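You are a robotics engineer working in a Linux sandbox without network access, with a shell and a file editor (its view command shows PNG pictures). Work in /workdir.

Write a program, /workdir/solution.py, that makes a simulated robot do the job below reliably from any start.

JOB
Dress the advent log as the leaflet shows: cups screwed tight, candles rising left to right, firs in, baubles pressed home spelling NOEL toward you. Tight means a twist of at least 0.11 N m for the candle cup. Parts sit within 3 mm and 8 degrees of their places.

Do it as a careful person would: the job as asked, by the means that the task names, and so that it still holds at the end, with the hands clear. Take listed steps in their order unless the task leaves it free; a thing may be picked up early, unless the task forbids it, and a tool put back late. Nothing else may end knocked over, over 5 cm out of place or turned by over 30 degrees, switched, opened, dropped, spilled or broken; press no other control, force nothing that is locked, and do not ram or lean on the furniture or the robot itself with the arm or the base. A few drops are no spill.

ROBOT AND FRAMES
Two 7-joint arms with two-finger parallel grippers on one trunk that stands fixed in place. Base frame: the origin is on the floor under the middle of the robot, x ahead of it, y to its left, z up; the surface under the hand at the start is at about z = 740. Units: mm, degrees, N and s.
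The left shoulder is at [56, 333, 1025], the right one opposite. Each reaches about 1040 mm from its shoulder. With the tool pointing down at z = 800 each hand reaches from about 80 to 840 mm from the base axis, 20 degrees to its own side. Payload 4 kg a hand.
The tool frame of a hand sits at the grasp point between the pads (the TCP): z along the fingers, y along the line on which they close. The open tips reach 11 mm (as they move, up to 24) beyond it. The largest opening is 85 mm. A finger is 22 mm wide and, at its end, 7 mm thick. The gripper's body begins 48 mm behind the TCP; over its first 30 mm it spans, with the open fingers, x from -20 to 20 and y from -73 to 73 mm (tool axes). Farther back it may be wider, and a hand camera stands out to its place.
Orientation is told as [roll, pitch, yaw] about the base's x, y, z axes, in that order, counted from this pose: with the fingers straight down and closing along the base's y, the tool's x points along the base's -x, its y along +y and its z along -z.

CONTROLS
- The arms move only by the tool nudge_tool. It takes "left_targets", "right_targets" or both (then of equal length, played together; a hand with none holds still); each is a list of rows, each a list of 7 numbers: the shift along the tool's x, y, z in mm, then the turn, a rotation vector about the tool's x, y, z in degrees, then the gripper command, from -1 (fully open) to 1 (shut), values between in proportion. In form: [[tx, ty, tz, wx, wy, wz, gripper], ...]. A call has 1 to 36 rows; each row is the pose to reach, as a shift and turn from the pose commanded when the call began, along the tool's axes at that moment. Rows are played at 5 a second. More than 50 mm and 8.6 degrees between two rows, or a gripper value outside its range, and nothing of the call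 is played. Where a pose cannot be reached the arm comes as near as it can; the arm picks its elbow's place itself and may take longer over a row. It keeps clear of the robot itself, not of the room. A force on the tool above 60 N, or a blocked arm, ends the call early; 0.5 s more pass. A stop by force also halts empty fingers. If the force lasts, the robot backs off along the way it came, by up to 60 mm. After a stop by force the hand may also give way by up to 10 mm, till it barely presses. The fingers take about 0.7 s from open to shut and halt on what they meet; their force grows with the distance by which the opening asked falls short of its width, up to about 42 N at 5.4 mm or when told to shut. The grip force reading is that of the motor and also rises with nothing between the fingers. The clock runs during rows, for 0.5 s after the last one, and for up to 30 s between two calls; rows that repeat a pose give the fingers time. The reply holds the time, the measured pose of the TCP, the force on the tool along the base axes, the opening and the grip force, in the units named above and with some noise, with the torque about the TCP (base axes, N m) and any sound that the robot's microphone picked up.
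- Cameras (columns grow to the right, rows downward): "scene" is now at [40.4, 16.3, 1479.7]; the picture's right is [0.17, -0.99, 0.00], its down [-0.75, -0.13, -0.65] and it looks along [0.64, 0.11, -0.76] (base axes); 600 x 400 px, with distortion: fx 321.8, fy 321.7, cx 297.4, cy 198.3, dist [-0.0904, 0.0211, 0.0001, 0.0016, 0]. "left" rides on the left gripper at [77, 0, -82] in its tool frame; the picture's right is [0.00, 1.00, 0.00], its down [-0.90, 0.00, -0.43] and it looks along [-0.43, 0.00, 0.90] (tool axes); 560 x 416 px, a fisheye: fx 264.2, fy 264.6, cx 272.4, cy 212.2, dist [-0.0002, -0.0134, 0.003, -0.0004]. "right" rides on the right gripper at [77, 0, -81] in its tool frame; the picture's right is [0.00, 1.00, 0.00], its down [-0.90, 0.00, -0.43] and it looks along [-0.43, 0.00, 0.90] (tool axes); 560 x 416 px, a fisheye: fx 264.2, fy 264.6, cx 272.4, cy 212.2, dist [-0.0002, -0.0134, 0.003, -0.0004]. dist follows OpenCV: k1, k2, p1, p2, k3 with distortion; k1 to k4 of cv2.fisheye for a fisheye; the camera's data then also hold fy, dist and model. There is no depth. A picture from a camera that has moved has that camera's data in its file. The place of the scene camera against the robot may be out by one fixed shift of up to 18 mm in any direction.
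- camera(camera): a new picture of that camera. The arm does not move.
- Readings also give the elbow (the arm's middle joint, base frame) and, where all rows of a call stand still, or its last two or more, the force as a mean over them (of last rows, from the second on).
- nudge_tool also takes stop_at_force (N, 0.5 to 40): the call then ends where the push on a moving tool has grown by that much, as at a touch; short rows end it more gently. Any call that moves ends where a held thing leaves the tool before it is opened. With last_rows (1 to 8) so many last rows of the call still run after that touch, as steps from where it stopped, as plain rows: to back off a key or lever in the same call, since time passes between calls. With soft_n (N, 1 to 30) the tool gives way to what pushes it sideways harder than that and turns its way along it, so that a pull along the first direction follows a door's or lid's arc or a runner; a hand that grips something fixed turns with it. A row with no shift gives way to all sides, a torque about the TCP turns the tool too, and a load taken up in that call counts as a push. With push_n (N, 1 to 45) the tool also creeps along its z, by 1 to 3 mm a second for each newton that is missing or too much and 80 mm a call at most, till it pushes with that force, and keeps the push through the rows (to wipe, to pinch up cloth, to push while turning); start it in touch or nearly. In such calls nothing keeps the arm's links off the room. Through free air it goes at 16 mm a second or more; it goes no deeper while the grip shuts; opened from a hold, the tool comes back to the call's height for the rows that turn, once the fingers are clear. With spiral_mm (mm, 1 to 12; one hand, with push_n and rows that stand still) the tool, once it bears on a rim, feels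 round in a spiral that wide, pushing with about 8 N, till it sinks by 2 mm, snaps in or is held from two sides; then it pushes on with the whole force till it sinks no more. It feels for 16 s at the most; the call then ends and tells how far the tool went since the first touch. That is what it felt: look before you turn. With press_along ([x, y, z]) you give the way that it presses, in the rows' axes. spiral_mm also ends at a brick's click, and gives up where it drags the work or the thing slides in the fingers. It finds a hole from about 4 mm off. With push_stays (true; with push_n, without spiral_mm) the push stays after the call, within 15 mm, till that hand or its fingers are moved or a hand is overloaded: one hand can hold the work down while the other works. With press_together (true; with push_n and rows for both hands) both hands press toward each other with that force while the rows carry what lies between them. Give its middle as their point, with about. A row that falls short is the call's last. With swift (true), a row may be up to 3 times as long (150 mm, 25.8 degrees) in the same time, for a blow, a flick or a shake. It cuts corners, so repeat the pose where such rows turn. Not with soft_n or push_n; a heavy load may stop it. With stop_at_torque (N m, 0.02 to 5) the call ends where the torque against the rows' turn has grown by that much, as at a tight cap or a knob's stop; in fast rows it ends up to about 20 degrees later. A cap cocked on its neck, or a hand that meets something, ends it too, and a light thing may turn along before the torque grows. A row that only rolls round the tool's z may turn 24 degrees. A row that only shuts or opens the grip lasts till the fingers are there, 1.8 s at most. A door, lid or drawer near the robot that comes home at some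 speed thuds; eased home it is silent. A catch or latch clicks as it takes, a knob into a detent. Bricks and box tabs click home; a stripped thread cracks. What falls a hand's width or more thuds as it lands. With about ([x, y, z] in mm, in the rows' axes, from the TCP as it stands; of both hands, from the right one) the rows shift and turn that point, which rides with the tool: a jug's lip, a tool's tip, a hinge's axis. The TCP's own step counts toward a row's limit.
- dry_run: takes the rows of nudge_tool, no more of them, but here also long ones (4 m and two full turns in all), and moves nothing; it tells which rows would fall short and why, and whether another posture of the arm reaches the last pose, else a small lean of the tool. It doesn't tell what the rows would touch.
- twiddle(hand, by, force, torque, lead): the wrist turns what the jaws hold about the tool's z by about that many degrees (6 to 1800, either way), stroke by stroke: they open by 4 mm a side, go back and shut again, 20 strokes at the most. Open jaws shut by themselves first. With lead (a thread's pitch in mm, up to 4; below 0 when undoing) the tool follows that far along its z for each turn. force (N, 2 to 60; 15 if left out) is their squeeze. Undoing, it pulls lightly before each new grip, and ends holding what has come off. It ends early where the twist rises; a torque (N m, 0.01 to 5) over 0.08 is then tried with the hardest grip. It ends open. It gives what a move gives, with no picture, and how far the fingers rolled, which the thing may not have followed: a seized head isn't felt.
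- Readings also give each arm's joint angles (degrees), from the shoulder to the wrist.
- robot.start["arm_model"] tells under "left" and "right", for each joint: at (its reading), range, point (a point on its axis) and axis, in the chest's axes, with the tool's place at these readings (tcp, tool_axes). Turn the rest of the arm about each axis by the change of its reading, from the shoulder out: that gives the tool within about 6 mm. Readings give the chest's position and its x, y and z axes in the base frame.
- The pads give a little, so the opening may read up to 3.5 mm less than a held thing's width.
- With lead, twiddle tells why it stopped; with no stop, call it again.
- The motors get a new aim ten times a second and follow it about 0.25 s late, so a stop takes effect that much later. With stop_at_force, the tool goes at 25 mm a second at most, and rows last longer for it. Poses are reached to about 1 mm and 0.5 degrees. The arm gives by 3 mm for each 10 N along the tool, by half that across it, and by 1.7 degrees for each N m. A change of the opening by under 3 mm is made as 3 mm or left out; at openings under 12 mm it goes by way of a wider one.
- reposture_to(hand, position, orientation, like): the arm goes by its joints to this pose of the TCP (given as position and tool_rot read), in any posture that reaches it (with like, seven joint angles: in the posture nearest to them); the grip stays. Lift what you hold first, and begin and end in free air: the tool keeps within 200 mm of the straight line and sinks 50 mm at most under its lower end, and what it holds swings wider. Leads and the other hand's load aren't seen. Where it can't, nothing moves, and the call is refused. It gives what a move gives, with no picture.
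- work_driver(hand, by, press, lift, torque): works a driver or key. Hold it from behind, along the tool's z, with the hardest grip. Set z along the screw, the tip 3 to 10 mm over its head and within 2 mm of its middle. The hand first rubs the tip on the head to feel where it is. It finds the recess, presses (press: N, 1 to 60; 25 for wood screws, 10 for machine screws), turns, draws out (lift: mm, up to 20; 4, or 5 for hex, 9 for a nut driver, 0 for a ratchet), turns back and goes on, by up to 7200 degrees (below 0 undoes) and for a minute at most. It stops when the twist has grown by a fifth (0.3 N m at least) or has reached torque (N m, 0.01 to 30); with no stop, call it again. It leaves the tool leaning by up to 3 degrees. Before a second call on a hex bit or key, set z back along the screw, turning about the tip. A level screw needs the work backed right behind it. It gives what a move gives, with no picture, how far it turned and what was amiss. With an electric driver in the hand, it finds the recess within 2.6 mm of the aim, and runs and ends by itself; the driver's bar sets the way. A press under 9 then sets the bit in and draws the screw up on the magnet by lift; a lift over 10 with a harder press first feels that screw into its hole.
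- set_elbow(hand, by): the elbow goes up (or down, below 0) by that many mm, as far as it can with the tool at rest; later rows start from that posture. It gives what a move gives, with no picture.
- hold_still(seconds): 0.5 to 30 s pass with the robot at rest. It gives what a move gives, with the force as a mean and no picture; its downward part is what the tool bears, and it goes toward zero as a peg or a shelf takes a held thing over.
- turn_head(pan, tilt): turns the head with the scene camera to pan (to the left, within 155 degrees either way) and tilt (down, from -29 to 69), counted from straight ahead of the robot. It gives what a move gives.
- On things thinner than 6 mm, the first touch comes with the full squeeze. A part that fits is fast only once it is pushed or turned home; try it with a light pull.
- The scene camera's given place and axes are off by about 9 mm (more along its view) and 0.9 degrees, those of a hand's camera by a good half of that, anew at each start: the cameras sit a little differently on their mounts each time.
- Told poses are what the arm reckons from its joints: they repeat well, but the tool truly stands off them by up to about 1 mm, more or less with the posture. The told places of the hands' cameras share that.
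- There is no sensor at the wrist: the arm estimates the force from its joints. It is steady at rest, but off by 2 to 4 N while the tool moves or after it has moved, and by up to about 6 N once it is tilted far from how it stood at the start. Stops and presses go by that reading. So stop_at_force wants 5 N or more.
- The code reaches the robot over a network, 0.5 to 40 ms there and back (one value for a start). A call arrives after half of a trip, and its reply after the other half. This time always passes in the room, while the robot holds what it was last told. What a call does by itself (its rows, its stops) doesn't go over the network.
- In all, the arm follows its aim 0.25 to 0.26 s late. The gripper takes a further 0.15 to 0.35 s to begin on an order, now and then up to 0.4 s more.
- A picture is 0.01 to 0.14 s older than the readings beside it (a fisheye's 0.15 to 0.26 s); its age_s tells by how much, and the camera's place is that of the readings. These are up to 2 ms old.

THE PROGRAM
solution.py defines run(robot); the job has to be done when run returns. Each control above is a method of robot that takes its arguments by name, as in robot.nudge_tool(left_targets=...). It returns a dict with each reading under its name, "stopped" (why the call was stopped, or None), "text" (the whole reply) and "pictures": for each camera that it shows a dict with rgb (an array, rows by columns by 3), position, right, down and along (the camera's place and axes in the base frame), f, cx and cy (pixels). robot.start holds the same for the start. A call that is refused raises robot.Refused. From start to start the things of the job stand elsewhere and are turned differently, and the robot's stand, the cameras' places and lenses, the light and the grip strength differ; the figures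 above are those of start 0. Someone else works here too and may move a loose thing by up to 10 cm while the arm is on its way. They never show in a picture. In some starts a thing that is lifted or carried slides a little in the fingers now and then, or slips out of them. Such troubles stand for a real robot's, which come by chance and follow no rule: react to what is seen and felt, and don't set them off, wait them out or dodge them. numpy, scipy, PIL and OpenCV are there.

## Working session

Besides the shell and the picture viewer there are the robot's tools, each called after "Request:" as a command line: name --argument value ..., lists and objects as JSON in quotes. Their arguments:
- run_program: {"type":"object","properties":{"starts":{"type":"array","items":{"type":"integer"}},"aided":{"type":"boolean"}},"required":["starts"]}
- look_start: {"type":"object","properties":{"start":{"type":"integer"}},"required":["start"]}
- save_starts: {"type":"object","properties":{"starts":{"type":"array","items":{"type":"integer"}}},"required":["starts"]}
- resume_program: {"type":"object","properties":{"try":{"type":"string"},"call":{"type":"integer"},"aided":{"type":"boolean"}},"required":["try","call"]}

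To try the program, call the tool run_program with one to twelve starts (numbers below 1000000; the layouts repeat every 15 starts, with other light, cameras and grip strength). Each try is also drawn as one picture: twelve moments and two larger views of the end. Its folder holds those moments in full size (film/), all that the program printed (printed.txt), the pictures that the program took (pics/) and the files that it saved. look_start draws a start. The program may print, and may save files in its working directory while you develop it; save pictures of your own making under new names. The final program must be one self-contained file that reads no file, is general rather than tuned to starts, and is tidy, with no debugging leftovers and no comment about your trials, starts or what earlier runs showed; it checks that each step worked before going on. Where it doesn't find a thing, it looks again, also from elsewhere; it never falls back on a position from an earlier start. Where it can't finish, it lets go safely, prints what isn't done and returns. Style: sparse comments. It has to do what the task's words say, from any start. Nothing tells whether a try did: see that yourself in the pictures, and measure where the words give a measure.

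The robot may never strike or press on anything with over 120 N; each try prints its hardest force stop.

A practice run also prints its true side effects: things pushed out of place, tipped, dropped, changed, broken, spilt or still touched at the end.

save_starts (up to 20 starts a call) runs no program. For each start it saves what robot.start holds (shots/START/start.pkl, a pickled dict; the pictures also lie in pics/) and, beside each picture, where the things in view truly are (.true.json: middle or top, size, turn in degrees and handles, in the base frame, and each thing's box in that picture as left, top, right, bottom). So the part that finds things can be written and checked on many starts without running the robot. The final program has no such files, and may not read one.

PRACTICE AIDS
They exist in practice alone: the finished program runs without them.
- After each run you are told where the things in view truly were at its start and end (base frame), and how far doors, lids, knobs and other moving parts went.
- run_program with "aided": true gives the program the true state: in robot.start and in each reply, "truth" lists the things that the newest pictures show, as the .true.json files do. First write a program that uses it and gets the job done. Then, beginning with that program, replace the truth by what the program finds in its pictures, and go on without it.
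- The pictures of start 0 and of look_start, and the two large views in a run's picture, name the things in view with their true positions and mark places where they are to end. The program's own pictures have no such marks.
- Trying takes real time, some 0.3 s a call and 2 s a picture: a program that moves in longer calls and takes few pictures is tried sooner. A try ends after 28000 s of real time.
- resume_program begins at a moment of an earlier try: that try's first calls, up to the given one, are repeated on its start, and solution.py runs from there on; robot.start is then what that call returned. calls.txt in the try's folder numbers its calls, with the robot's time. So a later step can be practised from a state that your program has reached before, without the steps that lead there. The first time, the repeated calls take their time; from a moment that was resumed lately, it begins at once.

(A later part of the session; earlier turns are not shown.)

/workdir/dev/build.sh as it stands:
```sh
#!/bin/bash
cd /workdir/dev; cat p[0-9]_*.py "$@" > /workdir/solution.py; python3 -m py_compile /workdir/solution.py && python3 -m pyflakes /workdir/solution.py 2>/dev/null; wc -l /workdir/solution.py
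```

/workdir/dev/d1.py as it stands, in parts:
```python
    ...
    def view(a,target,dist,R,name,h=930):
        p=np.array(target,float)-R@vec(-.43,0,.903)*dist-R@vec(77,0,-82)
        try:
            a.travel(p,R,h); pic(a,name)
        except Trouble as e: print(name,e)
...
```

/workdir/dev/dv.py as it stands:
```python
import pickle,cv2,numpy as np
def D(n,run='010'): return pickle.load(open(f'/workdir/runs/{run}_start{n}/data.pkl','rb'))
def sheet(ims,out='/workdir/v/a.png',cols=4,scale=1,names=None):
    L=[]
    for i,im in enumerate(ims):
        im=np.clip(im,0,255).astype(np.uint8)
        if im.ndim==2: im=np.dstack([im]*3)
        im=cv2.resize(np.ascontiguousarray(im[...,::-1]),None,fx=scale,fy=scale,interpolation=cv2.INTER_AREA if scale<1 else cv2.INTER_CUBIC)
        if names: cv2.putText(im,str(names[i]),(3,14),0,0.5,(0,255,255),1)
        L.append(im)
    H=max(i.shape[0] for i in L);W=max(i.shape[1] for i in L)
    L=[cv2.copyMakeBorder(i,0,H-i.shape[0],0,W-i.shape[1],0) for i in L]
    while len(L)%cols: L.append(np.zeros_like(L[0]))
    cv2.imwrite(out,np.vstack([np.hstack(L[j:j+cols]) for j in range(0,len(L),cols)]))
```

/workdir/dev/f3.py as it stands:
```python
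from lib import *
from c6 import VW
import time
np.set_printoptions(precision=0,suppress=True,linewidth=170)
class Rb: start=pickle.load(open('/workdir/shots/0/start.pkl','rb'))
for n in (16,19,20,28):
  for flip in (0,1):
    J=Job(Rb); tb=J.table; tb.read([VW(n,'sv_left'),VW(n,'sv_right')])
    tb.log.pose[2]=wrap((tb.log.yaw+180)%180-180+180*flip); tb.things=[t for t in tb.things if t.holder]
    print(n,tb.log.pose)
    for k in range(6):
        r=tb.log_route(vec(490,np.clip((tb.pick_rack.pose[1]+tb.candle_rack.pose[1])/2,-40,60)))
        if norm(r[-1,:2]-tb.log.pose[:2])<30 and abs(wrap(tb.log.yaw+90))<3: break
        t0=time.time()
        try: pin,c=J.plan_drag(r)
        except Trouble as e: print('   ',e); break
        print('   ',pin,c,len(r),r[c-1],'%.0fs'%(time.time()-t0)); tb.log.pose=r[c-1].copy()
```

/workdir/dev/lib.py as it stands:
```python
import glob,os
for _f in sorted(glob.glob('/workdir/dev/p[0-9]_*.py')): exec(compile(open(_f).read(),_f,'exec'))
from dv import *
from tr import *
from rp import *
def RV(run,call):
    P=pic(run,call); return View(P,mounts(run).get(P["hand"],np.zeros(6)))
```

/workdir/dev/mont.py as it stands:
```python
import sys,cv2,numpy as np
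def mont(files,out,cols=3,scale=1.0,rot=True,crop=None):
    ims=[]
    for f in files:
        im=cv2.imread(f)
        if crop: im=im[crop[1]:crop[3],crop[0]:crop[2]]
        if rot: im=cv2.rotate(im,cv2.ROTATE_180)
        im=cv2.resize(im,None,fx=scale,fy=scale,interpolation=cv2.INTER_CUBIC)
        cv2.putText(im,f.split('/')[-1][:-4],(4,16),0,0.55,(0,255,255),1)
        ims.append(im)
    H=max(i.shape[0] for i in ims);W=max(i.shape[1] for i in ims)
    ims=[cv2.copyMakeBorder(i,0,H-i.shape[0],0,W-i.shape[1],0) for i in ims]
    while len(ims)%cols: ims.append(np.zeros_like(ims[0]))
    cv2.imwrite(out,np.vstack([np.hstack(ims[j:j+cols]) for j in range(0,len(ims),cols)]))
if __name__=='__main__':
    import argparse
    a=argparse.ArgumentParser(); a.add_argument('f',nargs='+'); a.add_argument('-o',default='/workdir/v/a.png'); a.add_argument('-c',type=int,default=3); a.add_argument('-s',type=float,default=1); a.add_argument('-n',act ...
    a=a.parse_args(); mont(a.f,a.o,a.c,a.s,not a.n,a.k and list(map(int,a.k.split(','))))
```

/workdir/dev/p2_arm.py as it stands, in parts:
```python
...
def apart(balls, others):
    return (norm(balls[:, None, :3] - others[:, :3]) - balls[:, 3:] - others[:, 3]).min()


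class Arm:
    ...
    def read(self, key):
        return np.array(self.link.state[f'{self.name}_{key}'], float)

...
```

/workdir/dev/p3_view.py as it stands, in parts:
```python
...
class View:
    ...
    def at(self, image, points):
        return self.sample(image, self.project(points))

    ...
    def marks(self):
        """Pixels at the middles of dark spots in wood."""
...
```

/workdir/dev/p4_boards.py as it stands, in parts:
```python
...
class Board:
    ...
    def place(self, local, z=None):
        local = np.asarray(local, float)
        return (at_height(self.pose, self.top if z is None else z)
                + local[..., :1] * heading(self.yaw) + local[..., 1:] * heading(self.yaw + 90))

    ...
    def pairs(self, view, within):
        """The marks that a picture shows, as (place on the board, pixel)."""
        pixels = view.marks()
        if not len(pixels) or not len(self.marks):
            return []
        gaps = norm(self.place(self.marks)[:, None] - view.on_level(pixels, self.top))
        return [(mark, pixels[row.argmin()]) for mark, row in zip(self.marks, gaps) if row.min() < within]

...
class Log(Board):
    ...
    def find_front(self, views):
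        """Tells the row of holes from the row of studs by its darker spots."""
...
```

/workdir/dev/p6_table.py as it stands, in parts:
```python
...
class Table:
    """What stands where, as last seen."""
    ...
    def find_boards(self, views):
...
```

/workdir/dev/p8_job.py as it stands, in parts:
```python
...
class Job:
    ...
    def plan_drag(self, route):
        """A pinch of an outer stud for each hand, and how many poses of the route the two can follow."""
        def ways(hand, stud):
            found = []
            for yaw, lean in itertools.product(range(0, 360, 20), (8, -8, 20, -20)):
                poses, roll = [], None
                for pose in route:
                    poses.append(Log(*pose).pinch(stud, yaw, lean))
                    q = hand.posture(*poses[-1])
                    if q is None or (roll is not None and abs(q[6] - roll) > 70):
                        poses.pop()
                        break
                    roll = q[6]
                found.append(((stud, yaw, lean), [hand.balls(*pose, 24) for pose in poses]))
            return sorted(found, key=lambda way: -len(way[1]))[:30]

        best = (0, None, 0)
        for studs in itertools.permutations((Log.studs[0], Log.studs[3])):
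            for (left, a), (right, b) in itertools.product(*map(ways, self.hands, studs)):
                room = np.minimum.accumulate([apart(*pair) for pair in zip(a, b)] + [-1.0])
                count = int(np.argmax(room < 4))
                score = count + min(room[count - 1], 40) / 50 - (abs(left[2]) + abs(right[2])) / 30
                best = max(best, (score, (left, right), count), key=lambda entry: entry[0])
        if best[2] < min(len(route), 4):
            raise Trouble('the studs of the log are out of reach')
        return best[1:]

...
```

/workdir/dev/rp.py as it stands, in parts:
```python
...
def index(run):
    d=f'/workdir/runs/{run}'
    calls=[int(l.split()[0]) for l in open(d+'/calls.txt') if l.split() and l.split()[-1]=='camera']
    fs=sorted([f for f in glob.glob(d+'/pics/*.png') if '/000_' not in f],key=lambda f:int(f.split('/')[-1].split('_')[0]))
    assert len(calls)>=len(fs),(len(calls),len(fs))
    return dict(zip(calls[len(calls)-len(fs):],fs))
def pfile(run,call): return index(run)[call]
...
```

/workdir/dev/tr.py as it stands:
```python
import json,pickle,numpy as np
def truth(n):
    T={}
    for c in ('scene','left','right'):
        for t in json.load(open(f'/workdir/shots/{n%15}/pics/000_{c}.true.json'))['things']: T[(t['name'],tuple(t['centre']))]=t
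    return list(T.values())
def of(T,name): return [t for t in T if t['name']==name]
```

```bash
cd /workdir/dev; python3 - <<'E'
def sub(f,a,b,n=1):
    s=open(f).read(); assert s.count(a)>=1,(f,a); open(f,'w').write(s.replace(a,b,n))
sub('p8_job.py','''            for (left, a), (right, b) in itertools.product(*map(ways, self.hands, studs)):
                room = np.minimum.accumulate([apart(*pair) for pair in zip(a, b)] + [-1.0])
''','''            uncrossed = [np.subtract(*Log(*pose).place(studs)[:, 1]) > -45 for pose in route]
            for (left, a), (right, b) in itertools.product(*map(ways, self.hands, studs)):
                room = np.minimum.accumulate([apart(*pair) * ok for *pair, ok in zip(a, b, uncrossed)] + [-1.0])
''')
sub('p8_job.py','''            return sorted(found, key=lambda way: -len(way[1]))[:30]''','''            return [way for way in found if len(way[1]) > 1]''')
sub('p8_job.py','''score = count + min(room[count - 1], 40) / 50 - (abs(left[2]) + abs(right[2])) / 30''','''score = count + min(room[count - 1], 45) / 15 - (abs(left[2]) + abs(right[2])) / 20''')
E
python3 f3.py; ./build.sh dbg.py
```

```text
16 [716. -79. -92.]
    (((-99.0, 30.0), 80, 8), ((99.0, 30.0), 20, -8)) 22 22 [488. -55. -90.] 1s
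16 [716. -79.  88.]
    (((99.0, 30.0), 20, -8), ((-99.0, 30.0), 120, 8)) 19 31 [536. -55.  -8.] 2s
    (((-99.0, 30.0), 40, 8), ((99.0, 30.0), 0, -8)) 16 16 [488. -55. -90.] 4s
19 [ 698.  -64. -103.]
    (((-99.0, 30.0), 80, 8), ((99.0, 30.0), 20, -8)) 21 21 [482. -76. -90.] 1s
19 [698. -64.  77.]
    (((99.0, 30.0), 20, -8), ((-99.0, 30.0), 240, -8)) 18 30 [530. -76.  -8.] 3s
    (((-99.0, 30.0), 40, 8), ((99.0, 30.0), 0, -8)) 15 15 [482. -76. -90.] 3s
20 [700. -83. -75.]
    (((-99.0, 30.0), 0, 8), ((99.0, 30.0), 0, 8)) 22 22 [472. -71. -90.] 2s
20 [700. -83. 105.]
    (((99.0, 30.0), 0, -8), ((-99.0, 30.0), 0, 8)) 17 29 [532. -95. 188.] 3s
    (((-99.0, 30.0), 0, -8), ((99.0, 30.0), 40, -8)) 17 17 [472. -71. 270.] 3s
28 [672.  15. -90.]
    (((-99.0, 30.0), 0, 8), ((99.0, 30.0), 0, 8)) 18 18 [492.   3. -90.] 2s
28 [672.  15.  90.]
    (((99.0, 30.0), 0, -8), ((-99.0, 30.0), 240, -8)) 20 32 [504.   3.  -8.] 3s
    (((-99.0, 30.0), 40, 8), ((99.0, 30.0), 0, -8)) 14 14 [492.   3. -90.] 3s
1890 /workdir/solution.py
```

Request:
run_program --starts '[31,32,33,34,35,37]' --aided true

```text
start 31: the program ran to its end; ended at 177 s after 88 calls; force stops 0; side effects: none; picture: runs/012_start31/film.png
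truly, at the start (base frame, mm): birch log middle [716.0, -80.0, 768.0], turned -92.0 degrees; advent candle middle [710.0, -416.0, 775.0], turned -82.0 degrees; advent candle middle [764.0, -344.0, 783.0], turned -82.0 degrees; advent candle middle [701.0, -353.0, 790.0], turned -82.0 degrees; advent candle middle [773.0, -407.0, 798.0], turned -82.0 degrees; flat fir middle [765.0, 281.0, 794.0], turned -89.0 degrees; flat fir middle [767.0, 201.0, 794.0], turned -89.0 degrees; candle cup middle [493.0, -261.0, 754.0], turned 17.0 degrees; letter bauble middle [685.0, 204.0, 779.0], turned -89.0 degrees; candle cup middle [531.0, -410.0, 754.0], turned -36.0 degrees; letter bauble middle [399.0, 130.0, 757.0], turned -76.0 degrees; candle cup middle [581.0, -208.0, 754.0], turned 107.0 degrees; letter bauble middle [618.0, 319.0, 765.0], turned 132.0 degrees; candle cup middle [627.0, -311.0, 754.0], turned -89.0 degrees; letter bauble middle [513.0, 71.0, 757.0], turned -101.0 degrees; pick rack middle [684.0, 239.0, 750.0], turned -89.0 degrees
truly, at the end (base frame, mm): birch log middle [716.0, -80.0, 768.0], turned -92.0 degrees; advent candle middle [710.0, -416.0, 775.0], turned -82.0 degrees; advent candle middle [764.0, -344.0, 783.0], turned -82.0 degrees; advent candle middle [701.0, -353.0, 790.0], turned -82.0 degrees; advent candle middle [773.0, -407.0, 798.0], turned -82.0 degrees; flat fir middle [765.0, 281.0, 794.0], turned -89.0 degrees; flat fir middle [767.0, 201.0, 794.0], turned -89.0 degrees; candle cup middle [493.0, -261.0, 754.0], turned 17.0 degrees; letter bauble middle [685.0, 204.0, 779.0], turned -89.0 degrees; candle cup middle [531.0, -410.0, 754.0], turned -36.0 degrees; letter bauble middle [399.0, 130.0, 757.0], turned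 -76.0 degrees; candle cup middle [581.0, -208.0, 754.0], turned 107.0 degrees; letter bauble middle [618.0, 319.0, 765.0], turned 132.0 degrees; candle cup middle [627.0, -311.0, 754.0], turned -89.0 degrees; letter bauble middle [513.0, 71.0, 757.0], turned -101.0 degrees; leaflet middle [910.0, -70.0, 873.0], turned -92.0 degrees
finding the log: the holes of the log were not seen well enough
finding the log: the holes of the log were not seen well enough
finding the log: the holes of the log were not seen well enough
finding the log: the holes of the log were not seen well enough
finding the log: the holes of the log were not seen well enough
[88 177s] end

start 32: the program ran to its end; ended at 368 s after 153 calls; force stops 0; side effects: log cup is still touched; picture: runs/012_start32/film.png
truly, at the start (base frame, mm): birch log middle [629.0, 49.0, 768.0], turned 51.0 degrees; advent candle middle [723.0, -271.0, 775.0], turned -87.0 degrees; advent candle middle [784.0, -204.0, 783.0], turned -87.0 degrees; advent candle middle [720.0, -207.0, 790.0], turned -87.0 degrees; advent candle middle [787.0, -268.0, 798.0], turned -87.0 degrees; flat fir middle [747.0, 355.0, 794.0], turned -90.0 degrees; flat fir middle [747.0, 275.0, 794.0], turned -90.0 degrees; candle cup middle [530.0, -226.0, 754.0], turned 62.0 degrees; letter bauble middle [665.0, 280.0, 779.0], turned -90.0 degrees; candle cup middle [473.0, -297.0, 754.0], turned -106.0 degrees; letter bauble middle [497.0, 313.0, 757.0], turned 74.0 degrees; candle cup middle [593.0, -173.0, 754.0], turned -77.0 degrees; letter bauble middle [715.0, 424.0, 757.0], turned 0.0 degrees; candle cup middle [652.0, -237.0, 754.0], turned -84.0 degrees; letter bauble middle [590.0, 280.0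, 779.0], turned -90.0 degrees; pick rack middle [665.0, 315.0, 750.0], turned -90.0 degrees
truly, at the end (base frame, mm): birch log middle [469.0, 32.0, 768.0], turned -89.0 degrees; advent candle middle [723.0, -271.0, 775.0], turned -87.0 degrees; advent candle middle [784.0, -204.0, 783.0], turned -87.0 degrees; advent candle middle [720.0, -207.0, 790.0], turned -87.0 degrees; advent candle middle [787.0, -268.0, 798.0], turned -87.0 degrees; flat fir middle [747.0, 355.0, 794.0], turned -90.0 degrees; flat fir middle [747.0, 275.0, 794.0], turned -90.0 degrees; candle cup middle [530.0, -226.0, 754.0], turned 62.0 degrees; letter bauble middle [665.0, 280.0, 779.0], turned -90.0 degrees; candle cup middle [497.0, 132.0, 850.0], turned -106.0 degrees; letter bauble middle [497.0, 313.0, 757.0], turned 74.0 degrees; candle cup middle [593.0, -173.0, 754.0], turned -77.0 degrees; letter bauble middle [715.0, 424.0, 757.0], turned 0.0 degrees; candle cup middle [652.0, -237.0, 754.0], turned -84.0 degrees; letter bauble middle [590.0, 280.0, 779.0], turned -90.0 degrees; pick rack middle [665.0, 315.0, 750.0], turned -90.0 degrees
7, -0.4, -0.4]), array([1.6, 1.5, 0.6])] [5.8, 5.8]
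[115 279s] survey [471.1  30.7 -89.8] err [ 2.1 -1.3 -0.8] can92* can62* can77* can107* fir* fir* N* O E L* cup cup cup cup
[115 279s] == looking at the log
[123 302s] mount left [-0.24, 4.64, 7.39, -0.36, 0.05, 0.27] [468.7  31.7 -88.9] err [-0.3 -0.3  0.1]
[133 330s] mount right [-0.43, 5.41, -2.42, -0.64, 0.13, 0.3] [468.9  32.  -88.9] err [-0.1 -0.   0.1]
[135 338s] == cup 1
[137 338s] survey [468.9  32.  -88.9] err [-0.1 -0.   0.1] can92* can62* can77* can107* fir* fir* N* O E L* cup cup cup cup
[141 351s] take cup  [ 472.9 -297.2  767.5] -30 err [-0.1 -0.2  0. ] tilt 0/0 yaw -90/-106 m 0.97
[151 365s] hold err [ 0.4 -0.4 -0.3] tilt 0/0 yaw -90/-106 -> foot [-18.7  15.2  21.7] err [-13.4  11.1  20. ] tilt 26/0 yaw -88/-106 m 0.87 c 0.71 d 250
cup 1: the cup cannot be brought to its place
Traceback (most recent call last):
  File "solution.py", line 1802, in attempt
    step(*arguments)
    ~~~~^^^^^^^^^^^^
  File "solution.py", line 1672, in fit_cup
    self.insert(hand, seat, lambda: map(hand.upright, by_nearness(-30)))
    ~~~~~~~~~~~^^^^^^^^^^^^^^^^^^^^^^^^^^^^^^^^^^^^^^^^^^^^^^^^^^^^^^^^^
  File "solution.py", line 1646, in insert
    if self.feel_in(hand, seat, turns):
       ~~~~~~~~~~~~^^^^^^^^^^^^^^^^^^^
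  File "solution.py", line 1858, in g
    r = f(self, *a, **k)
  File "solution.py", line 1629, in feel_in
    p, R = self.seated_pose(hand, seat, turns)
           ~~~~~~~~~~~~~~~~^^^^^^^^^^^^^^^^^^^
  File "solution.py", line 1592, in seated_pose
    raise Trouble(f'the {hand.held.name} cannot be brought to its place')
<run_path>.Trouble: the cup cannot be brought to its place

During handling of the above exception, another exception occurred:

Traceback (most recent call last):
  File "solution.py", line 1888, in run
    try: _run(robot)
         ~~~~^^^^^^^
  File "solution.py", line 1826, in run
    Job(robot).run()
    ~~~~~~~~~~~~~~^^
  File "solution.py", line 1814, in run
    self.attempt(f'cup {i + 1}', self.fit_cup, i)
    ~~~~~~~~~~~~^^^^^^^^^^^^^^^^^^^^^^^^^^^^^^^^^
  File "solution.py", line 1858, in g
    r = f(self, *a, **k)
  File "solution.py", line 1806, in attempt
    self.recover()
    ~~~~~~~~~~~~^^
  File "solution.py", line 1792, in recover
    self.put_down(hand)
    ~~~~~~~~~~~~~^^^^^^
  File "solution.py", line 1490, in put_down
    raise Trouble(f'there is no way to put the {thing.name} down')
<run_path>.Trouble: there is no way to put the cup down
[153 368s] end

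start 33: the program ran to its end; ended at 286 s after 126 calls; force stops 0; side effects: log cup is still touched; picture: runs/012_start33/film.png
truly, at the start (base frame, mm): birch log middle [710.0, 21.0, 768.0], turned -86.0 degrees; advent candle middle [698.0, -290.0, 775.0], turned -86.0 degrees; advent candle middle [758.0, -222.0, 783.0], turned -86.0 degrees; advent candle middle [694.0, -226.0, 790.0], turned -86.0 degrees; advent candle middle [762.0, -286.0, 798.0], turned -86.0 degrees; flat fir middle [793.0, 375.0, 794.0], turned -92.0 degrees; flat fir middle [791.0, 295.0, 794.0], turned -92.0 degrees; candle cup middle [461.0, -236.0, 754.0], turned 152.0 degrees; letter bauble middle [709.0, 302.0, 779.0], turned -92.0 degrees; candle cup middle [410.0, -315.0, 754.0], turned -84.0 degrees; letter bauble middle [484.0, 372.0, 757.0], turned -179.0 degrees; candle cup middle [491.0, -165.0, 754.0], turned 142.0 degrees; letter bauble middle [711.0, 372.0, 779.0], turned -92.0 degrees; candle cup middle [603.0, -202.0, 754.0], turned -171.0 degrees; letter bauble middle [544.0, 93.0, 757.0], turned 129.0 degrees
truly, at the end (base frame, mm): birch log middle [495.0, 44.0, 768.0], turned -91.0 degrees; advent candle middle [698.0, -290.0, 775.0], turned -86.0 degrees; advent candle middle [758.0, -222.0, 783.0], turned -86.0 degrees; advent candle middle [694.0, -226.0, 790.0], turned -86.0 degrees; advent candle middle [762.0, -286.0, 798.0], turned -86.0 degrees; flat fir middle [793.0, 375.0, 794.0], turned -92.0 degrees; flat fir middle [791.0, 295.0, 794.0], turned -92.0 degrees; candle cup middle [461.0, -236.0, 754.0], turned 152.0 degrees; letter bauble middle [709.0, 302.0, 779.0], turned -92.0 degrees; candle cup middle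 [526.0, 143.0, 849.0], turned -83.0 degrees; letter bauble middle [484.0, 372.0, 757.0], turned -179.0 degrees; candle cup middle [493.0, -312.0, 754.0], turned 141.0 degrees; letter bauble middle [711.0, 372.0, 779.0], turned -92.0 degrees; candle cup middle [603.0, -202.0, 754.0], turned -171.0 degrees; letter bauble middle [416.0, 314.0, 757.0], turned -90.0 degrees; pick rack middle [710.0, 337.0, 750.0], turned -92.0 degrees
y([ 0.7, -1.4, -0.3]), array([ 1.1,  1.5, -0.2])] [5.6, 5.6]
[89 200s] survey [494.5  45.2 -90.2] err [-0.5  1.2  0.8] can92* can62* can77* can107* fir* fir* N* O E* L cup cup cup cup
[89 200s] == looking at the log
[97 221s] mount left [-4.84, -2.29, -6.14, -0.23, 0.31, 0.26] [495.4  43.8 -90.7] err [ 0.4 -0.2  0.3]
[106 246s] mount right [2.43, 6.08, 0.88, 0.03, 0.35, 0.02] [495.5  43.6 -90.5] err [ 0.5 -0.4  0.5]
[108 254s] == cup 1
[110 254s] survey [495.5  43.6 -90.5] err [ 0.5 -0.4  0.5] can92* can62* can77* can107* fir* fir* N* O E* L cup cup cup cup
[114 267s] take cup  [ 410.2 -314.8  767.5] -30 err [0.2 0.2 0. ] tilt 0/0 yaw -90/-84 m 0.97
[124 281s] hold err [ 0.3  0.2 -0.3] tilt 0/0 yaw -90/-84 -> foot [-14.1  14.2  16.9] err [-11.8  10.9  16. ] tilt 17/0 yaw -89/-84 m 0.88 c 0.73 d 265
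cup 1: the cup cannot be brought to its place
Traceback (most recent call last):
  File "solution.py", line 1802, in attempt
    step(*arguments)
    ~~~~^^^^^^^^^^^^
  File "solution.py", line 1672, in fit_cup
    self.insert(hand, seat, lambda: map(hand.upright, by_nearness(-30)))
    ~~~~~~~~~~~^^^^^^^^^^^^^^^^^^^^^^^^^^^^^^^^^^^^^^^^^^^^^^^^^^^^^^^^^
  File "solution.py", line 1646, in insert
    if self.feel_in(hand, seat, turns):
       ~~~~~~~~~~~~^^^^^^^^^^^^^^^^^^^
  File "solution.py", line 1858, in g
    r = f(self, *a, **k)
  File "solution.py", line 1629, in feel_in
    p, R = self.seated_pose(hand, seat, turns)
           ~~~~~~~~~~~~~~~~^^^^^^^^^^^^^^^^^^^
  File "solution.py", line 1592, in seated_pose
    raise Trouble(f'the {hand.held.name} cannot be brought to its place')
<run_path>.Trouble: the cup cannot be brought to its place

During handling of the above exception, another exception occurred:

Traceback (most recent call last):
  File "solution.py", line 1888, in run
    try: _run(robot)
         ~~~~^^^^^^^
  File "solution.py", line 1826, in run
    Job(robot).run()
    ~~~~~~~~~~~~~~^^
  File "solution.py", line 1814, in run
    self.attempt(f'cup {i + 1}', self.fit_cup, i)
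    ~~~~~~~~~~~~^^^^^^^^^^^^^^^^^^^^^^^^^^^^^^^^^
  File "solution.py", line 1858, in g
    r = f(self, *a, **k)
  File "solution.py", line 1806, in attempt
    self.recover()
    ~~~~~~~~~~~~^^
  File "solution.py", line 1792, in recover
    self.put_down(hand)
    ~~~~~~~~~~~~~^^^^^^
  File "solution.py", line 1490, in put_down
    raise Trouble(f'there is no way to put the {thing.name} down')
<run_path>.Trouble: there is no way to put the cup down
[126 286s] end

start 34: the program ran to its end; ended at 142 s after 57 calls; force stops 0; side effects: none; picture: runs/012_start34/film.png
truly, at the start (base frame, mm): birch log middle [697.0, -65.0, 768.0], turned -104.0 degrees; advent candle middle [751.0, -373.0, 775.0], turned -117.0 degrees; advent candle middle [837.0, -346.0, 783.0], turned -117.0 degrees; advent candle middle [780.0, -316.0, 790.0], turned -117.0 degrees; advent candle middle [808.0, -403.0, 798.0], turned -117.0 degrees; flat fir middle [747.0, 255.0, 794.0], turned -90.0 degrees; flat fir middle [747.0, 175.0, 794.0], turned -90.0 degrees; candle cup middle [539.0, -174.0, 754.0], turned 180.0 degrees; letter bauble middle [665.0, 180.0, 779.0], turned -90.0 degrees; candle cup middle [546.0, -433.0, 754.0], turned -32.0 degrees; letter bauble middle [489.0, 329.0, 757.0], turned 75.0 degrees; candle cup middle [613.0, -365.0, 754.0], turned -116.0 degrees; letter bauble middle [665.0, 250.0, 779.0], turned -90.0 degrees; candle cup middle [605.0, -307.0, 754.0], turned -107.0 degrees; letter bauble middle [379.0, 156.0, 757.0], turned 100.0 degrees; pick rack middle [665.0, 215.0, 750.0], turned -90.0 degrees
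truly, at the end (base frame, mm): birch log middle [697.0, -65.0, 768.0], turned -104.0 degrees; advent candle middle [751.0, -373.0, 775.0], turned -117.0 degrees; advent candle middle [837.0, -346.0, 783.0], turned -117.0 degrees; advent candle middle [780.0, -316.0, 790.0], turned -117.0 degrees; advent candle middle [808.0, -403.0, 798.0], turned -117.0 degrees; flat fir middle [747.0, 255.0, 794.0], turned -90.0 degrees; flat fir middle [747.0, 175.0, 794.0], turned -90.0 degrees; candle cup middle [417.0, -344.0, 754.0], turned 180.0 degrees; letter bauble middle [665.0, 180.0, 779.0], turned -90.0 degrees; candle cup middle [546.0, -433.0, 754.0], turned -32.0 degrees; letter bauble middle [489.0, 329.0, 757.0], turned 75.0 degrees; candle cup middle [613.0, -365.0, 754.0], turned -116.0 degrees; letter bauble middle [665.0, 250.0, 779.0], turned -90.0 degrees; candle cup middle [605.0, -307.0, 754.0], turned -107.0 degrees; letter bauble middle [379.0, 156.0, 757.0], turned 100.0 degrees; tree topper middle [555.0, 620.0, 781.0], turned -90.0 degrees
[18 41s] mount left [-3.74, -0.83, -2.19, -0.71, 0.25, 0.34] [ 697.3  -64.  -103.6] err [0.3 1.  0.4]
[31 70s] mount right [-6.31, -5.28, -5.71, -0.07, -0.07, -0.19] [ 697.2  -64.6 -103.4] err [0.2 0.4 0.6]
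[33 80s] == placing the log
[35 80s] survey [ 697.2  -64.6 -103.4] err [0.2 0.4 0.6] can92* can62* can77* can107* fir* fir* N* O E* L cup cup cup cup
[39 97s] take cup  [ 539.4 -174.2  767.5] -30 err [ 0.4 -0.2  0. ] tilt 0/0 yaw -90/180 m 0.98
[49 120s] drag ((((-99.0, 30.0), 80, 8), ((99.0, 30.0), 20, -8)), 20) 20 [493.2 -76.6 -90. ]
placing the log: the left arm cannot reach [746.  26. 872.]
[51 120s] survey [ 697.2  -64.6 -103.4] err [0.2 0.4 0.6] can92* can62* can77* can107* fir* fir* N* O E* L cup cup cup cup
[51 120s] drag ((((-99.0, 30.0), 80, 8), ((99.0, 30.0), 20, -8)), 20) 20 [493.2 -76.6 -90. ]
placing the log: the left arm cannot reach [746.  26. 872.]
[53 120s] survey [ 697.2  -64.6 -103.4] err [0.2 0.4 0.6] can92* can62* can77* can107* fir* fir* N* O E* L cup cup cup cup
[53 120s] drag ((((-99.0, 30.0), 80, 8), ((99.0, 30.0), 20, -8)), 20) 20 [493.2 -76.6 -90. ]
placing the log: the left arm cannot reach [746.  26. 872.]
[55 120s] survey [ 697.2  -64.6 -103.4] err [0.2 0.4 0.6] can92* can62* can77* can107* fir* fir* N* O E* L cup cup cup cup
[55 120s] drag ((((-99.0, 30.0), 80, 8), ((99.0, 30.0), 20, -8)), 20) 20 [493.2 -76.6 -90. ]
placing the log: the left arm cannot reach [746.  26. 872.]
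[57 120s] survey [ 697.2  -64.6 -103.4] err [0.2 0.4 0.6] can92* can62* can77* can107* fir* fir* N* O E* L cup cup cup cup
[57 120s] drag ((((-99.0, 30.0), 80, 8), ((99.0, 30.0), 20, -8)), 20) 20 [493.2 -76.6 -90. ]
placing the log: the left arm cannot reach [746.  26. 872.]
[57 120s] end

start 35: the program ran to its end; ended at 160 s after 69 calls; force stops 0; side effects: log cup is still touched; picture: runs/012_start35/film.png
truly, at the start (base frame, mm): birch log middle [702.0, -83.0, 768.0], turned 104.0 degrees; advent candle middle [707.0, -401.0, 775.0], turned -80.0 degrees; advent candle middle [759.0, -327.0, 783.0], turned -80.0 degrees; advent candle middle [696.0, -338.0, 790.0], turned -80.0 degrees; advent candle middle [770.0, -390.0, 798.0], turned -80.0 degrees; flat fir middle [752.0, 251.0, 794.0], turned -91.0 degrees; flat fir middle [751.0, 171.0, 794.0], turned -91.0 degrees; candle cup middle [551.0, -186.0, 754.0], turned 163.0 degrees; letter bauble middle [669.0, 177.0, 779.0], turned -91.0 degrees; candle cup middle [422.0, -327.0, 754.0], turned 60.0 degrees; letter bauble middle [472.0, 312.0, 757.0], turned 94.0 degrees; candle cup middle [545.0, -293.0, 754.0], turned -106.0 degrees; letter bauble middle [626.0, 303.0, 763.0], turned 125.0 degrees; candle cup middle [606.0, -353.0, 754.0], turned -103.0 degrees; letter bauble middle [485.0, 131.0, 757.0], turned 108.0 degrees; pick rack middle [669.0, 212.0, 750.0], turned -91.0 degrees
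truly, at the end (base frame, mm): birch log middle [702.0, -83.0, 768.0], turned 104.0 degrees; advent candle middle [707.0, -401.0, 775.0], turned -80.0 degrees; advent candle middle [759.0, -327.0, 783.0], turned -80.0 degrees; advent candle middle [696.0, -338.0, 790.0], turned -80.0 degrees; advent candle middle [770.0, -390.0, 798.0], turned -80.0 degrees; flat fir middle [752.0, 251.0, 794.0], turned -91.0 degrees; flat fir middle [751.0, 171.0, 794.0], turned -91.0 degrees; candle cup middle [551.0, -186.0, 754.0], turned 163.0 degrees; letter bauble middle [669.0, 177.0, 779.0], turned -91.0 degrees; candle cup middle [422.0, -327.0, 754.0], turned 60.0 degrees; letter bauble middle [472.0, 312.0, 757.0], turned 94.0 degrees; candle cup middle [452.0, -391.0, 875.0], turned -107.0 degrees; letter bauble middle [626.0, 303.0, 763.0], turned 125.0 degrees; candle cup middle [606.0, -353.0, 754.0], turned -103.0 degrees; letter bauble middle [400.0, 342.0, 757.0], turned -91.0 degrees; candle rack middle [733.0, -364.0, 748.0], turned -80.0 degrees
^^^^^^^^^^^^^^^^^^^^^^^^^^^^^^^^^^^^^^^^^^^^^^^^^^
  File "solution.py", line 1846, in call
    r = _call(self, control, **k)
  File "solution.py", line 272, in call
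    raise Trouble(f'{control} was refused: {refusal}')
<run_path>.Trouble: reposture_to was refused: it found no way there; nothing moved

During handling of the above exception, another exception occurred:

Traceback (most recent call last):
  File "solution.py", line 270, in call
    reply = getattr(self.robot, control)(**arguments)
Refused: it found no way there; nothing moved

During handling of the above exception, another exception occurred:

Traceback (most recent call last):
  File "solution.py", line 1888, in run
    try: _run(robot)
         ~~~~^^^^^^^
  File "solution.py", line 1826, in run
    Job(robot).run()
    ~~~~~~~~~~~~~~^^
  File "solution.py", line 1810, in run
    if not (self.attempt('finding the log', self.find_log) and self.attempt('placing the log', self.bring_log)):
                                                               ~~~~~~~~~~~~^^^^^^^^^^^^^^^^^^^^^^^^^^^^^^^^^^^
  File "solution.py", line 1858, in g
    r = f(self, *a, **k)
  File "solution.py", line 1806, in attempt
    self.recover()
    ~~~~~~~~~~~~^^
  File "solution.py", line 1792, in recover
    self.put_down(hand)
    ~~~~~~~~~~~~~^^^^^^
  File "solution.py", line 1492, in put_down
    hand.go(p + 14 * UP, R, rest=0)
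    ~~~~~~~^^^^^^^^^^^^^^^^^^^^^^^^
  File "solution.py", line 1237, in go
    self.travel(p, R, top + hang + 22, rest)
    ~~~~~~~~~~~^^^^^^^^^^^^^^^^^^^^^^^^^^^^^
  File "solution.py", line 239, in travel
    self.reposture(self.within_reach(at_height(p, max(p[2], height + 70)), R), R)
    ~~~~~~~~~~~~~~^^^^^^^^^^^^^^^^^^^^^^^^^^^^^^^^^^^^^^^^^^^^^^^^^^^^^^^^^^^^^^^
  File "solution.py", line 258, in reposture
    self.link.call('reposture_to', hand=self.name, position=p.tolist(), orientation=angles.tolist(), **options)
    ~~~~~~~~~~~~~~^^^^^^^^^^^^^^^^^^^^^^^^^^^^^^^^^^^^^^^^^^^^^^^^^^^^^^^^^^^^^^^^^^^^^^^^^^^^^^^^^^^^^^^^^^^^^
  File "solution.py", line 1846, in call
    r = _call(self, control, **k)
  File "solution.py", line 272, in call
    raise Trouble(f'{control} was refused: {refusal}')
<run_path>.Trouble: reposture_to was refused: it found no way there; nothing moved
[69 160s] end

start 37: the program ran to its end; ended at 171 s after 84 calls; force stops 0; side effects: none; picture: runs/012_start37/film.png
truly, at the start (base frame, mm): birch log middle [680.0, 49.0, 768.0], turned -90.0 degrees; advent candle middle [752.0, -278.0, 775.0], turned -87.0 degrees; advent candle middle [813.0, -211.0, 783.0], turned -87.0 degrees; advent candle middle [749.0, -214.0, 790.0], turned -87.0 degrees; advent candle middle [816.0, -275.0, 798.0], turned -87.0 degrees; flat fir middle [758.0, 397.0, 794.0], turned -106.0 degrees; flat fir middle [737.0, 320.0, 794.0], turned -106.0 degrees; candle cup middle [537.0, -16.0, 754.0], turned -169.0 degrees; letter bauble middle [590.0, 151.0, 757.0], turned 81.0 degrees; candle cup middle [482.0, -165.0, 754.0], turned -101.0 degrees; letter bauble middle [414.0, 254.0, 757.0], turned -37.0 degrees; candle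 cup middle [586.0, -156.0, 754.0], turned -141.0 degrees; letter bauble middle [678.0, 414.0, 779.0], turned -106.0 degrees; candle cup middle [594.0, -220.0, 754.0], turned -1.0 degrees; letter bauble middle [491.0, 215.0, 757.0], turned -95.0 degrees; pick rack middle [669.0, 380.0, 750.0], turned -106.0 degrees
truly, at the end (base frame, mm): birch log middle [680.0, 49.0, 768.0], turned -90.0 degrees; advent candle middle [752.0, -278.0, 775.0], turned -87.0 degrees; advent candle middle [813.0, -211.0, 783.0], turned -87.0 degrees; advent candle middle [749.0, -214.0, 790.0], turned -87.0 degrees; advent candle middle [816.0, -275.0, 798.0], turned -87.0 degrees; flat fir middle [758.0, 397.0, 794.0], turned -106.0 degrees; flat fir middle [737.0, 320.0, 794.0], turned -106.0 degrees; candle cup middle [537.0, -16.0, 754.0], turned -169.0 degrees; letter bauble middle [590.0, 151.0, 757.0], turned 81.0 degrees; candle cup middle [482.0, -165.0, 754.0], turned -101.0 degrees; letter bauble middle [414.0, 254.0, 757.0], turned -37.0 degrees; candle cup middle [586.0, -156.0, 754.0], turned -141.0 degrees; letter bauble middle [678.0, 414.0, 779.0], turned -106.0 degrees; candle cup middle [594.0, -220.0, 754.0], turned -1.0 degrees; letter bauble middle [491.0, 215.0, 757.0], turned -95.0 degrees; leaflet middle [913.0, 105.0, 873.0], turned -91.0 degrees
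finding the log: the holes of the log were not seen well enough
finding the log: the holes of the log were not seen well enough
finding the log: the holes of the log were not seen well enough
finding the log: the holes of the log were not seen well enough
finding the log: the holes of the log were not seen well enough
[84 171s] end
```

```bash
cd /workdir/dev; head -12 ../runs/012_start35/printed.txt | cut -c1-200; sed -n '55,70p' ../runs/012_start35/calls.txt; grep -v "^ \|survey" ../runs/012_start32/printed.txt | head -14 | cut -c1-200; python3 rp.py 012_start31 | cut -c1-60; python3 rp.py 012_start37 | cut -c1-60; python3 rp.py 012_start32 | tail -c 40; python3 - <<'E'
from lib import *
from mont import mont
fs=[pfile('012_start31',c) for c in list(index('012_start31'))[2:6]]+[pfile('012_start32',c) for c in list(index('012_start32'))[-2:]]
mont(fs,'/workdir/v/a.png',3,0.9)
E
```

```text
[18 41s] mount left [0.33, 5.17, 9.03, -0.2, 0.16, -0.2] [702.6 -81.5 103.9] err [ 0.6  1.5 -0.1]
[31 70s] mount right [2.36, -3.08, -2.16, -0.09, 0.08, -0.26] [702.1 -82.6 103.8] err [ 0.1  0.4 -0.2]
[33 81s] == placing the log
[35 81s] survey [702.1 -82.6 103.8] err [ 0.1  0.4 -0.2] can92* can62* can77* can107* fir* fir* N* O E L cup cup cup cup
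[43 111s] take bauble L [489.2 121.9 769.5] -72 err [1.1 0.2 0.3] tilt 62/62 yaw 108/108 m 0.89
[58 148s] take cup  [ 544.5 -292.6  767.5] -30 err [-0.5  0.4  0. ] tilt 0/0 yaw -90/-106 m 0.98
placing the log: reposture_to was refused: it found no way there; nothing moved
Traceback (most recent call last):
  File "solution.py", line 270, in call
    reply = getattr(self.robot, control)(**arguments)
55 142.4 s nudge_tool
56 147.2 s nudge_tool
57 147.2 s camera
58 148.0 s nudge_tool
59 150.3 s nudge_tool
60 152.4 s nudge_tool
61 153.3 s nudge_tool
62 154.4 s nudge_tool
63 156.1 s nudge_tool
64 157.2 s nudge_tool
65 157.9 s nudge_tool
66 158.9 s nudge_tool
67 159.9 s nudge_tool
[16 32s] mount left [-0.56, 4.56, 7.28, -0.4, 0.12, 0.24] [629.2  49.   51.3] err [0.2 0.  0.3]
[28 61s] mount right [-1.05, 4.93, -2.94, -0.72, 0.33, 0.09] [629.   49.4  51.6] err [-0.   0.4  0.6]
[31 72s] == placing the log
[33 72s] drag ((((99.0, 30.0), 0, 8), ((-99.0, 30.0), 0, 8)), 11) 23 [533.   25.4  -7.5]
[49 117s] slid [array([3.5, 6.7, 0.9]), array([-0.2, -4. ,  0.8])] [5.8, 5.8]
[60 143s] drag ((((-99.0, 30.0), 40, 8), ((99.0, 30.0), 40, 8)), 14) 14 [470.1  22.6 -90. ]
[76 186s]     nudge_tool  [430.6 115.  812.1] stopped in row 14 (right hand): the held thing left the tool; the commanded pose is now the mea
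[76 186s] slid [array([ 2.1, -1.2, -1.2]), array([0.8, 0. , 0. ])] [5.8, 0.0]
[87 211s] drag ((((-99.0, 30.0), 40, 8), ((99.0, 30.0), 0, -8)), 10) 10 [471.9  31.1 -90. ]
[104 254s] slid [array([-1.7, -0.4, -0.4]), array([1.6, 1.5, 0.6])] [5.8, 5.8]
[115 279s] == looking at the log
[123 302s] mount left [-0.24, 4.64, 7.39, -0.36, 0.05, 0.27] [468.7  31.7 -88.9] err [-0.3 -0.3  0.1]
[133 330s] mount right [-0.43, 5.41, -2.42, -0.64, 0.13, 0.3] [468.9  32.  -88.9] err [-0.1 -0.   0.1]
[135 338s] == cup 1
7l 8r 12l 14l 16l 18l 24l 25r 29l 31l 33l 35l 41l 42r 46l 48
7l 8r 12l 14l 16l 18l 23l 24r 28l 30l 32l 34l 39l 40r 44l 46
131r 133r 136l 137r 140r 147r 150r 151l
```

View /workdir/v/a.png

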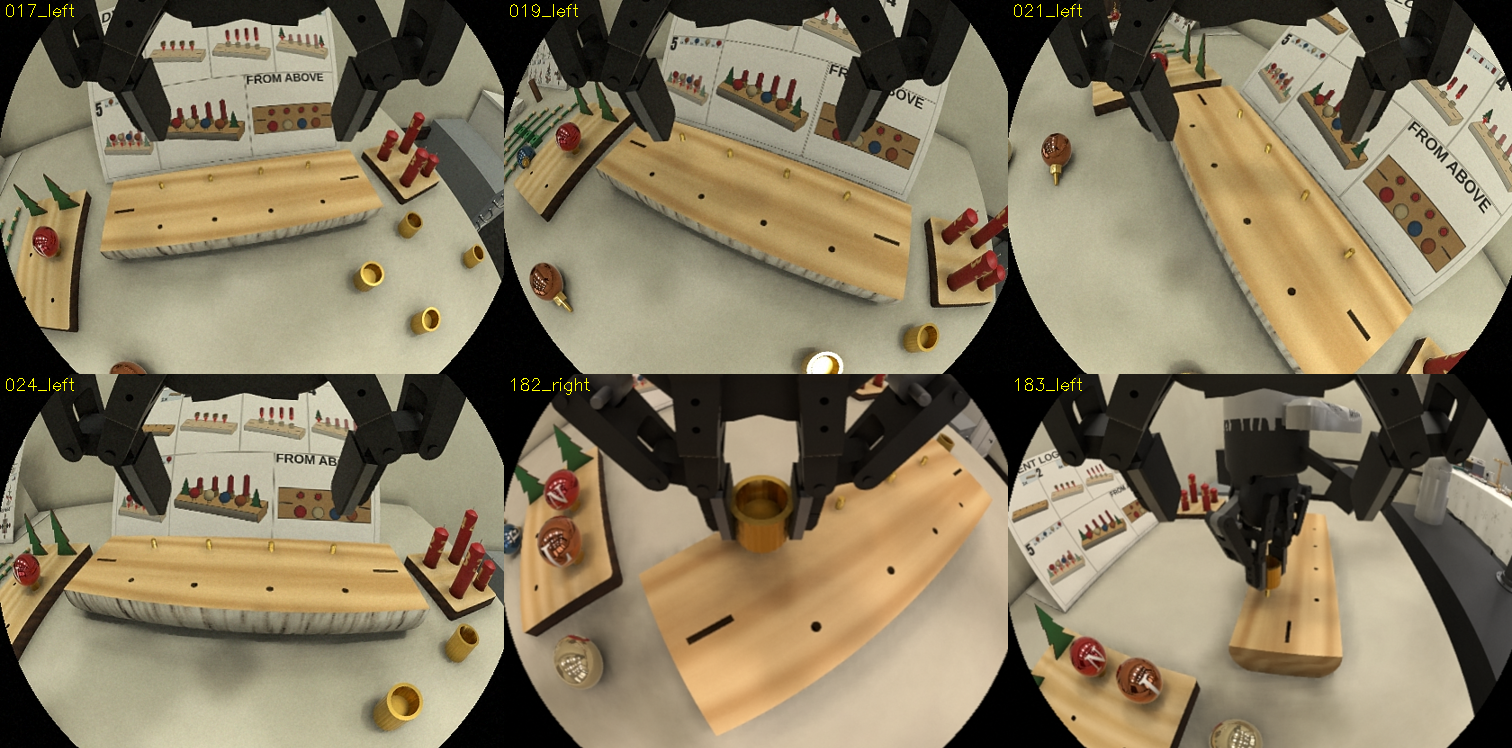

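```bash
cd /workdir/dev; cat > f4.py <<'E'
from lib import *
np.set_printoptions(precision=2,suppress=True,linewidth=200)
for run in ('012_start31','012_start37'):
    I=list(index(run)); tb=Table(); tb.find_boards([RV(run,c) for c in I[:2]]); log=tb.log; print(run,log.pose)
    views=[RV(run,c) for c in I[2:6]]
    patch = np.mgrid[-13:14, -13:14].reshape(2, -1).T
    print([[[round(float(view.at(view.light, log.place(spot + patch)).min()),1) for spot in row] for view in views] for row in (log.holes, log.studs)])
    log.find_front(views); print(log.pose,[len(v.marks()) for v in views],[len(log.pairs(v,20)) for v in views])
    for v in views: print('  white',v.white, 'warm %.2f yellow %.2f light %.2f'%tuple(np.median(v.at(im,log.place(np.mgrid[-150:150:5,-45:45:5].reshape(2,-1).T))) for im in (v.warm,v.yellow,v.light)))
E
python3 f4.py
```

```text
012_start31 [708. -96. -90.]
[[[-0.2, -0.3, -0.2, -0.2], [-0.4, -0.3, -0.2, -0.2], [-0.5, -0.3, -0.2, -0.2], [-0.3, -0.2, -0.1, -0.2]], [[-0.2, -0.3, -0.3, -0.3], [-0.2, -0.3, -0.3, -0.3], [-0.4, -0.5, -0.4, -0.5], [-0.2, -0.3, -0.2, -0.2]]]
[708. -96.  90.] [9, 8, 12, 7] [0, 0, 2, 0]
  white [181. 176. 149.] warm 0.16 yellow 0.28 light -0.10
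  white [167. 163. 137.] warm 0.16 yellow 0.28 light -0.14
  white [180. 175. 148.] warm 0.15 yellow 0.28 light -0.09
  white [179. 175. 145.] warm 0.16 yellow 0.26 light -0.05
012_start37 [684.  24. -90.]
[[[-0.2, -0.1, -0.1, -0.1], [-0.2, -0.1, -0.2, -0.2], [-0.2, -0.2, -0.4, -0.3], [-0.2, -0.1, -0.1, -0.1]], [[-0.2, -0.2, -0.2, -0.5], [-0.2, -0.2, -0.2, -0.2], [-0.3, -0.3, -0.3, -0.3], [-0.0, -0.1, -0.1, -0.1]]]
[684.  24.  90.] [14, 10, 13, 14] [2, 0, 0, 1]
  white [176. 162. 141.] warm 0.15 yellow 0.27 light -0.01
  white [171. 157. 137.] warm 0.15 yellow 0.28 light -0.09
  white [176. 163. 142.] warm 0.16 yellow 0.28 light -0.14
  white [173. 160. 137.] warm 0.16 yellow 0.26 light 0.04
```

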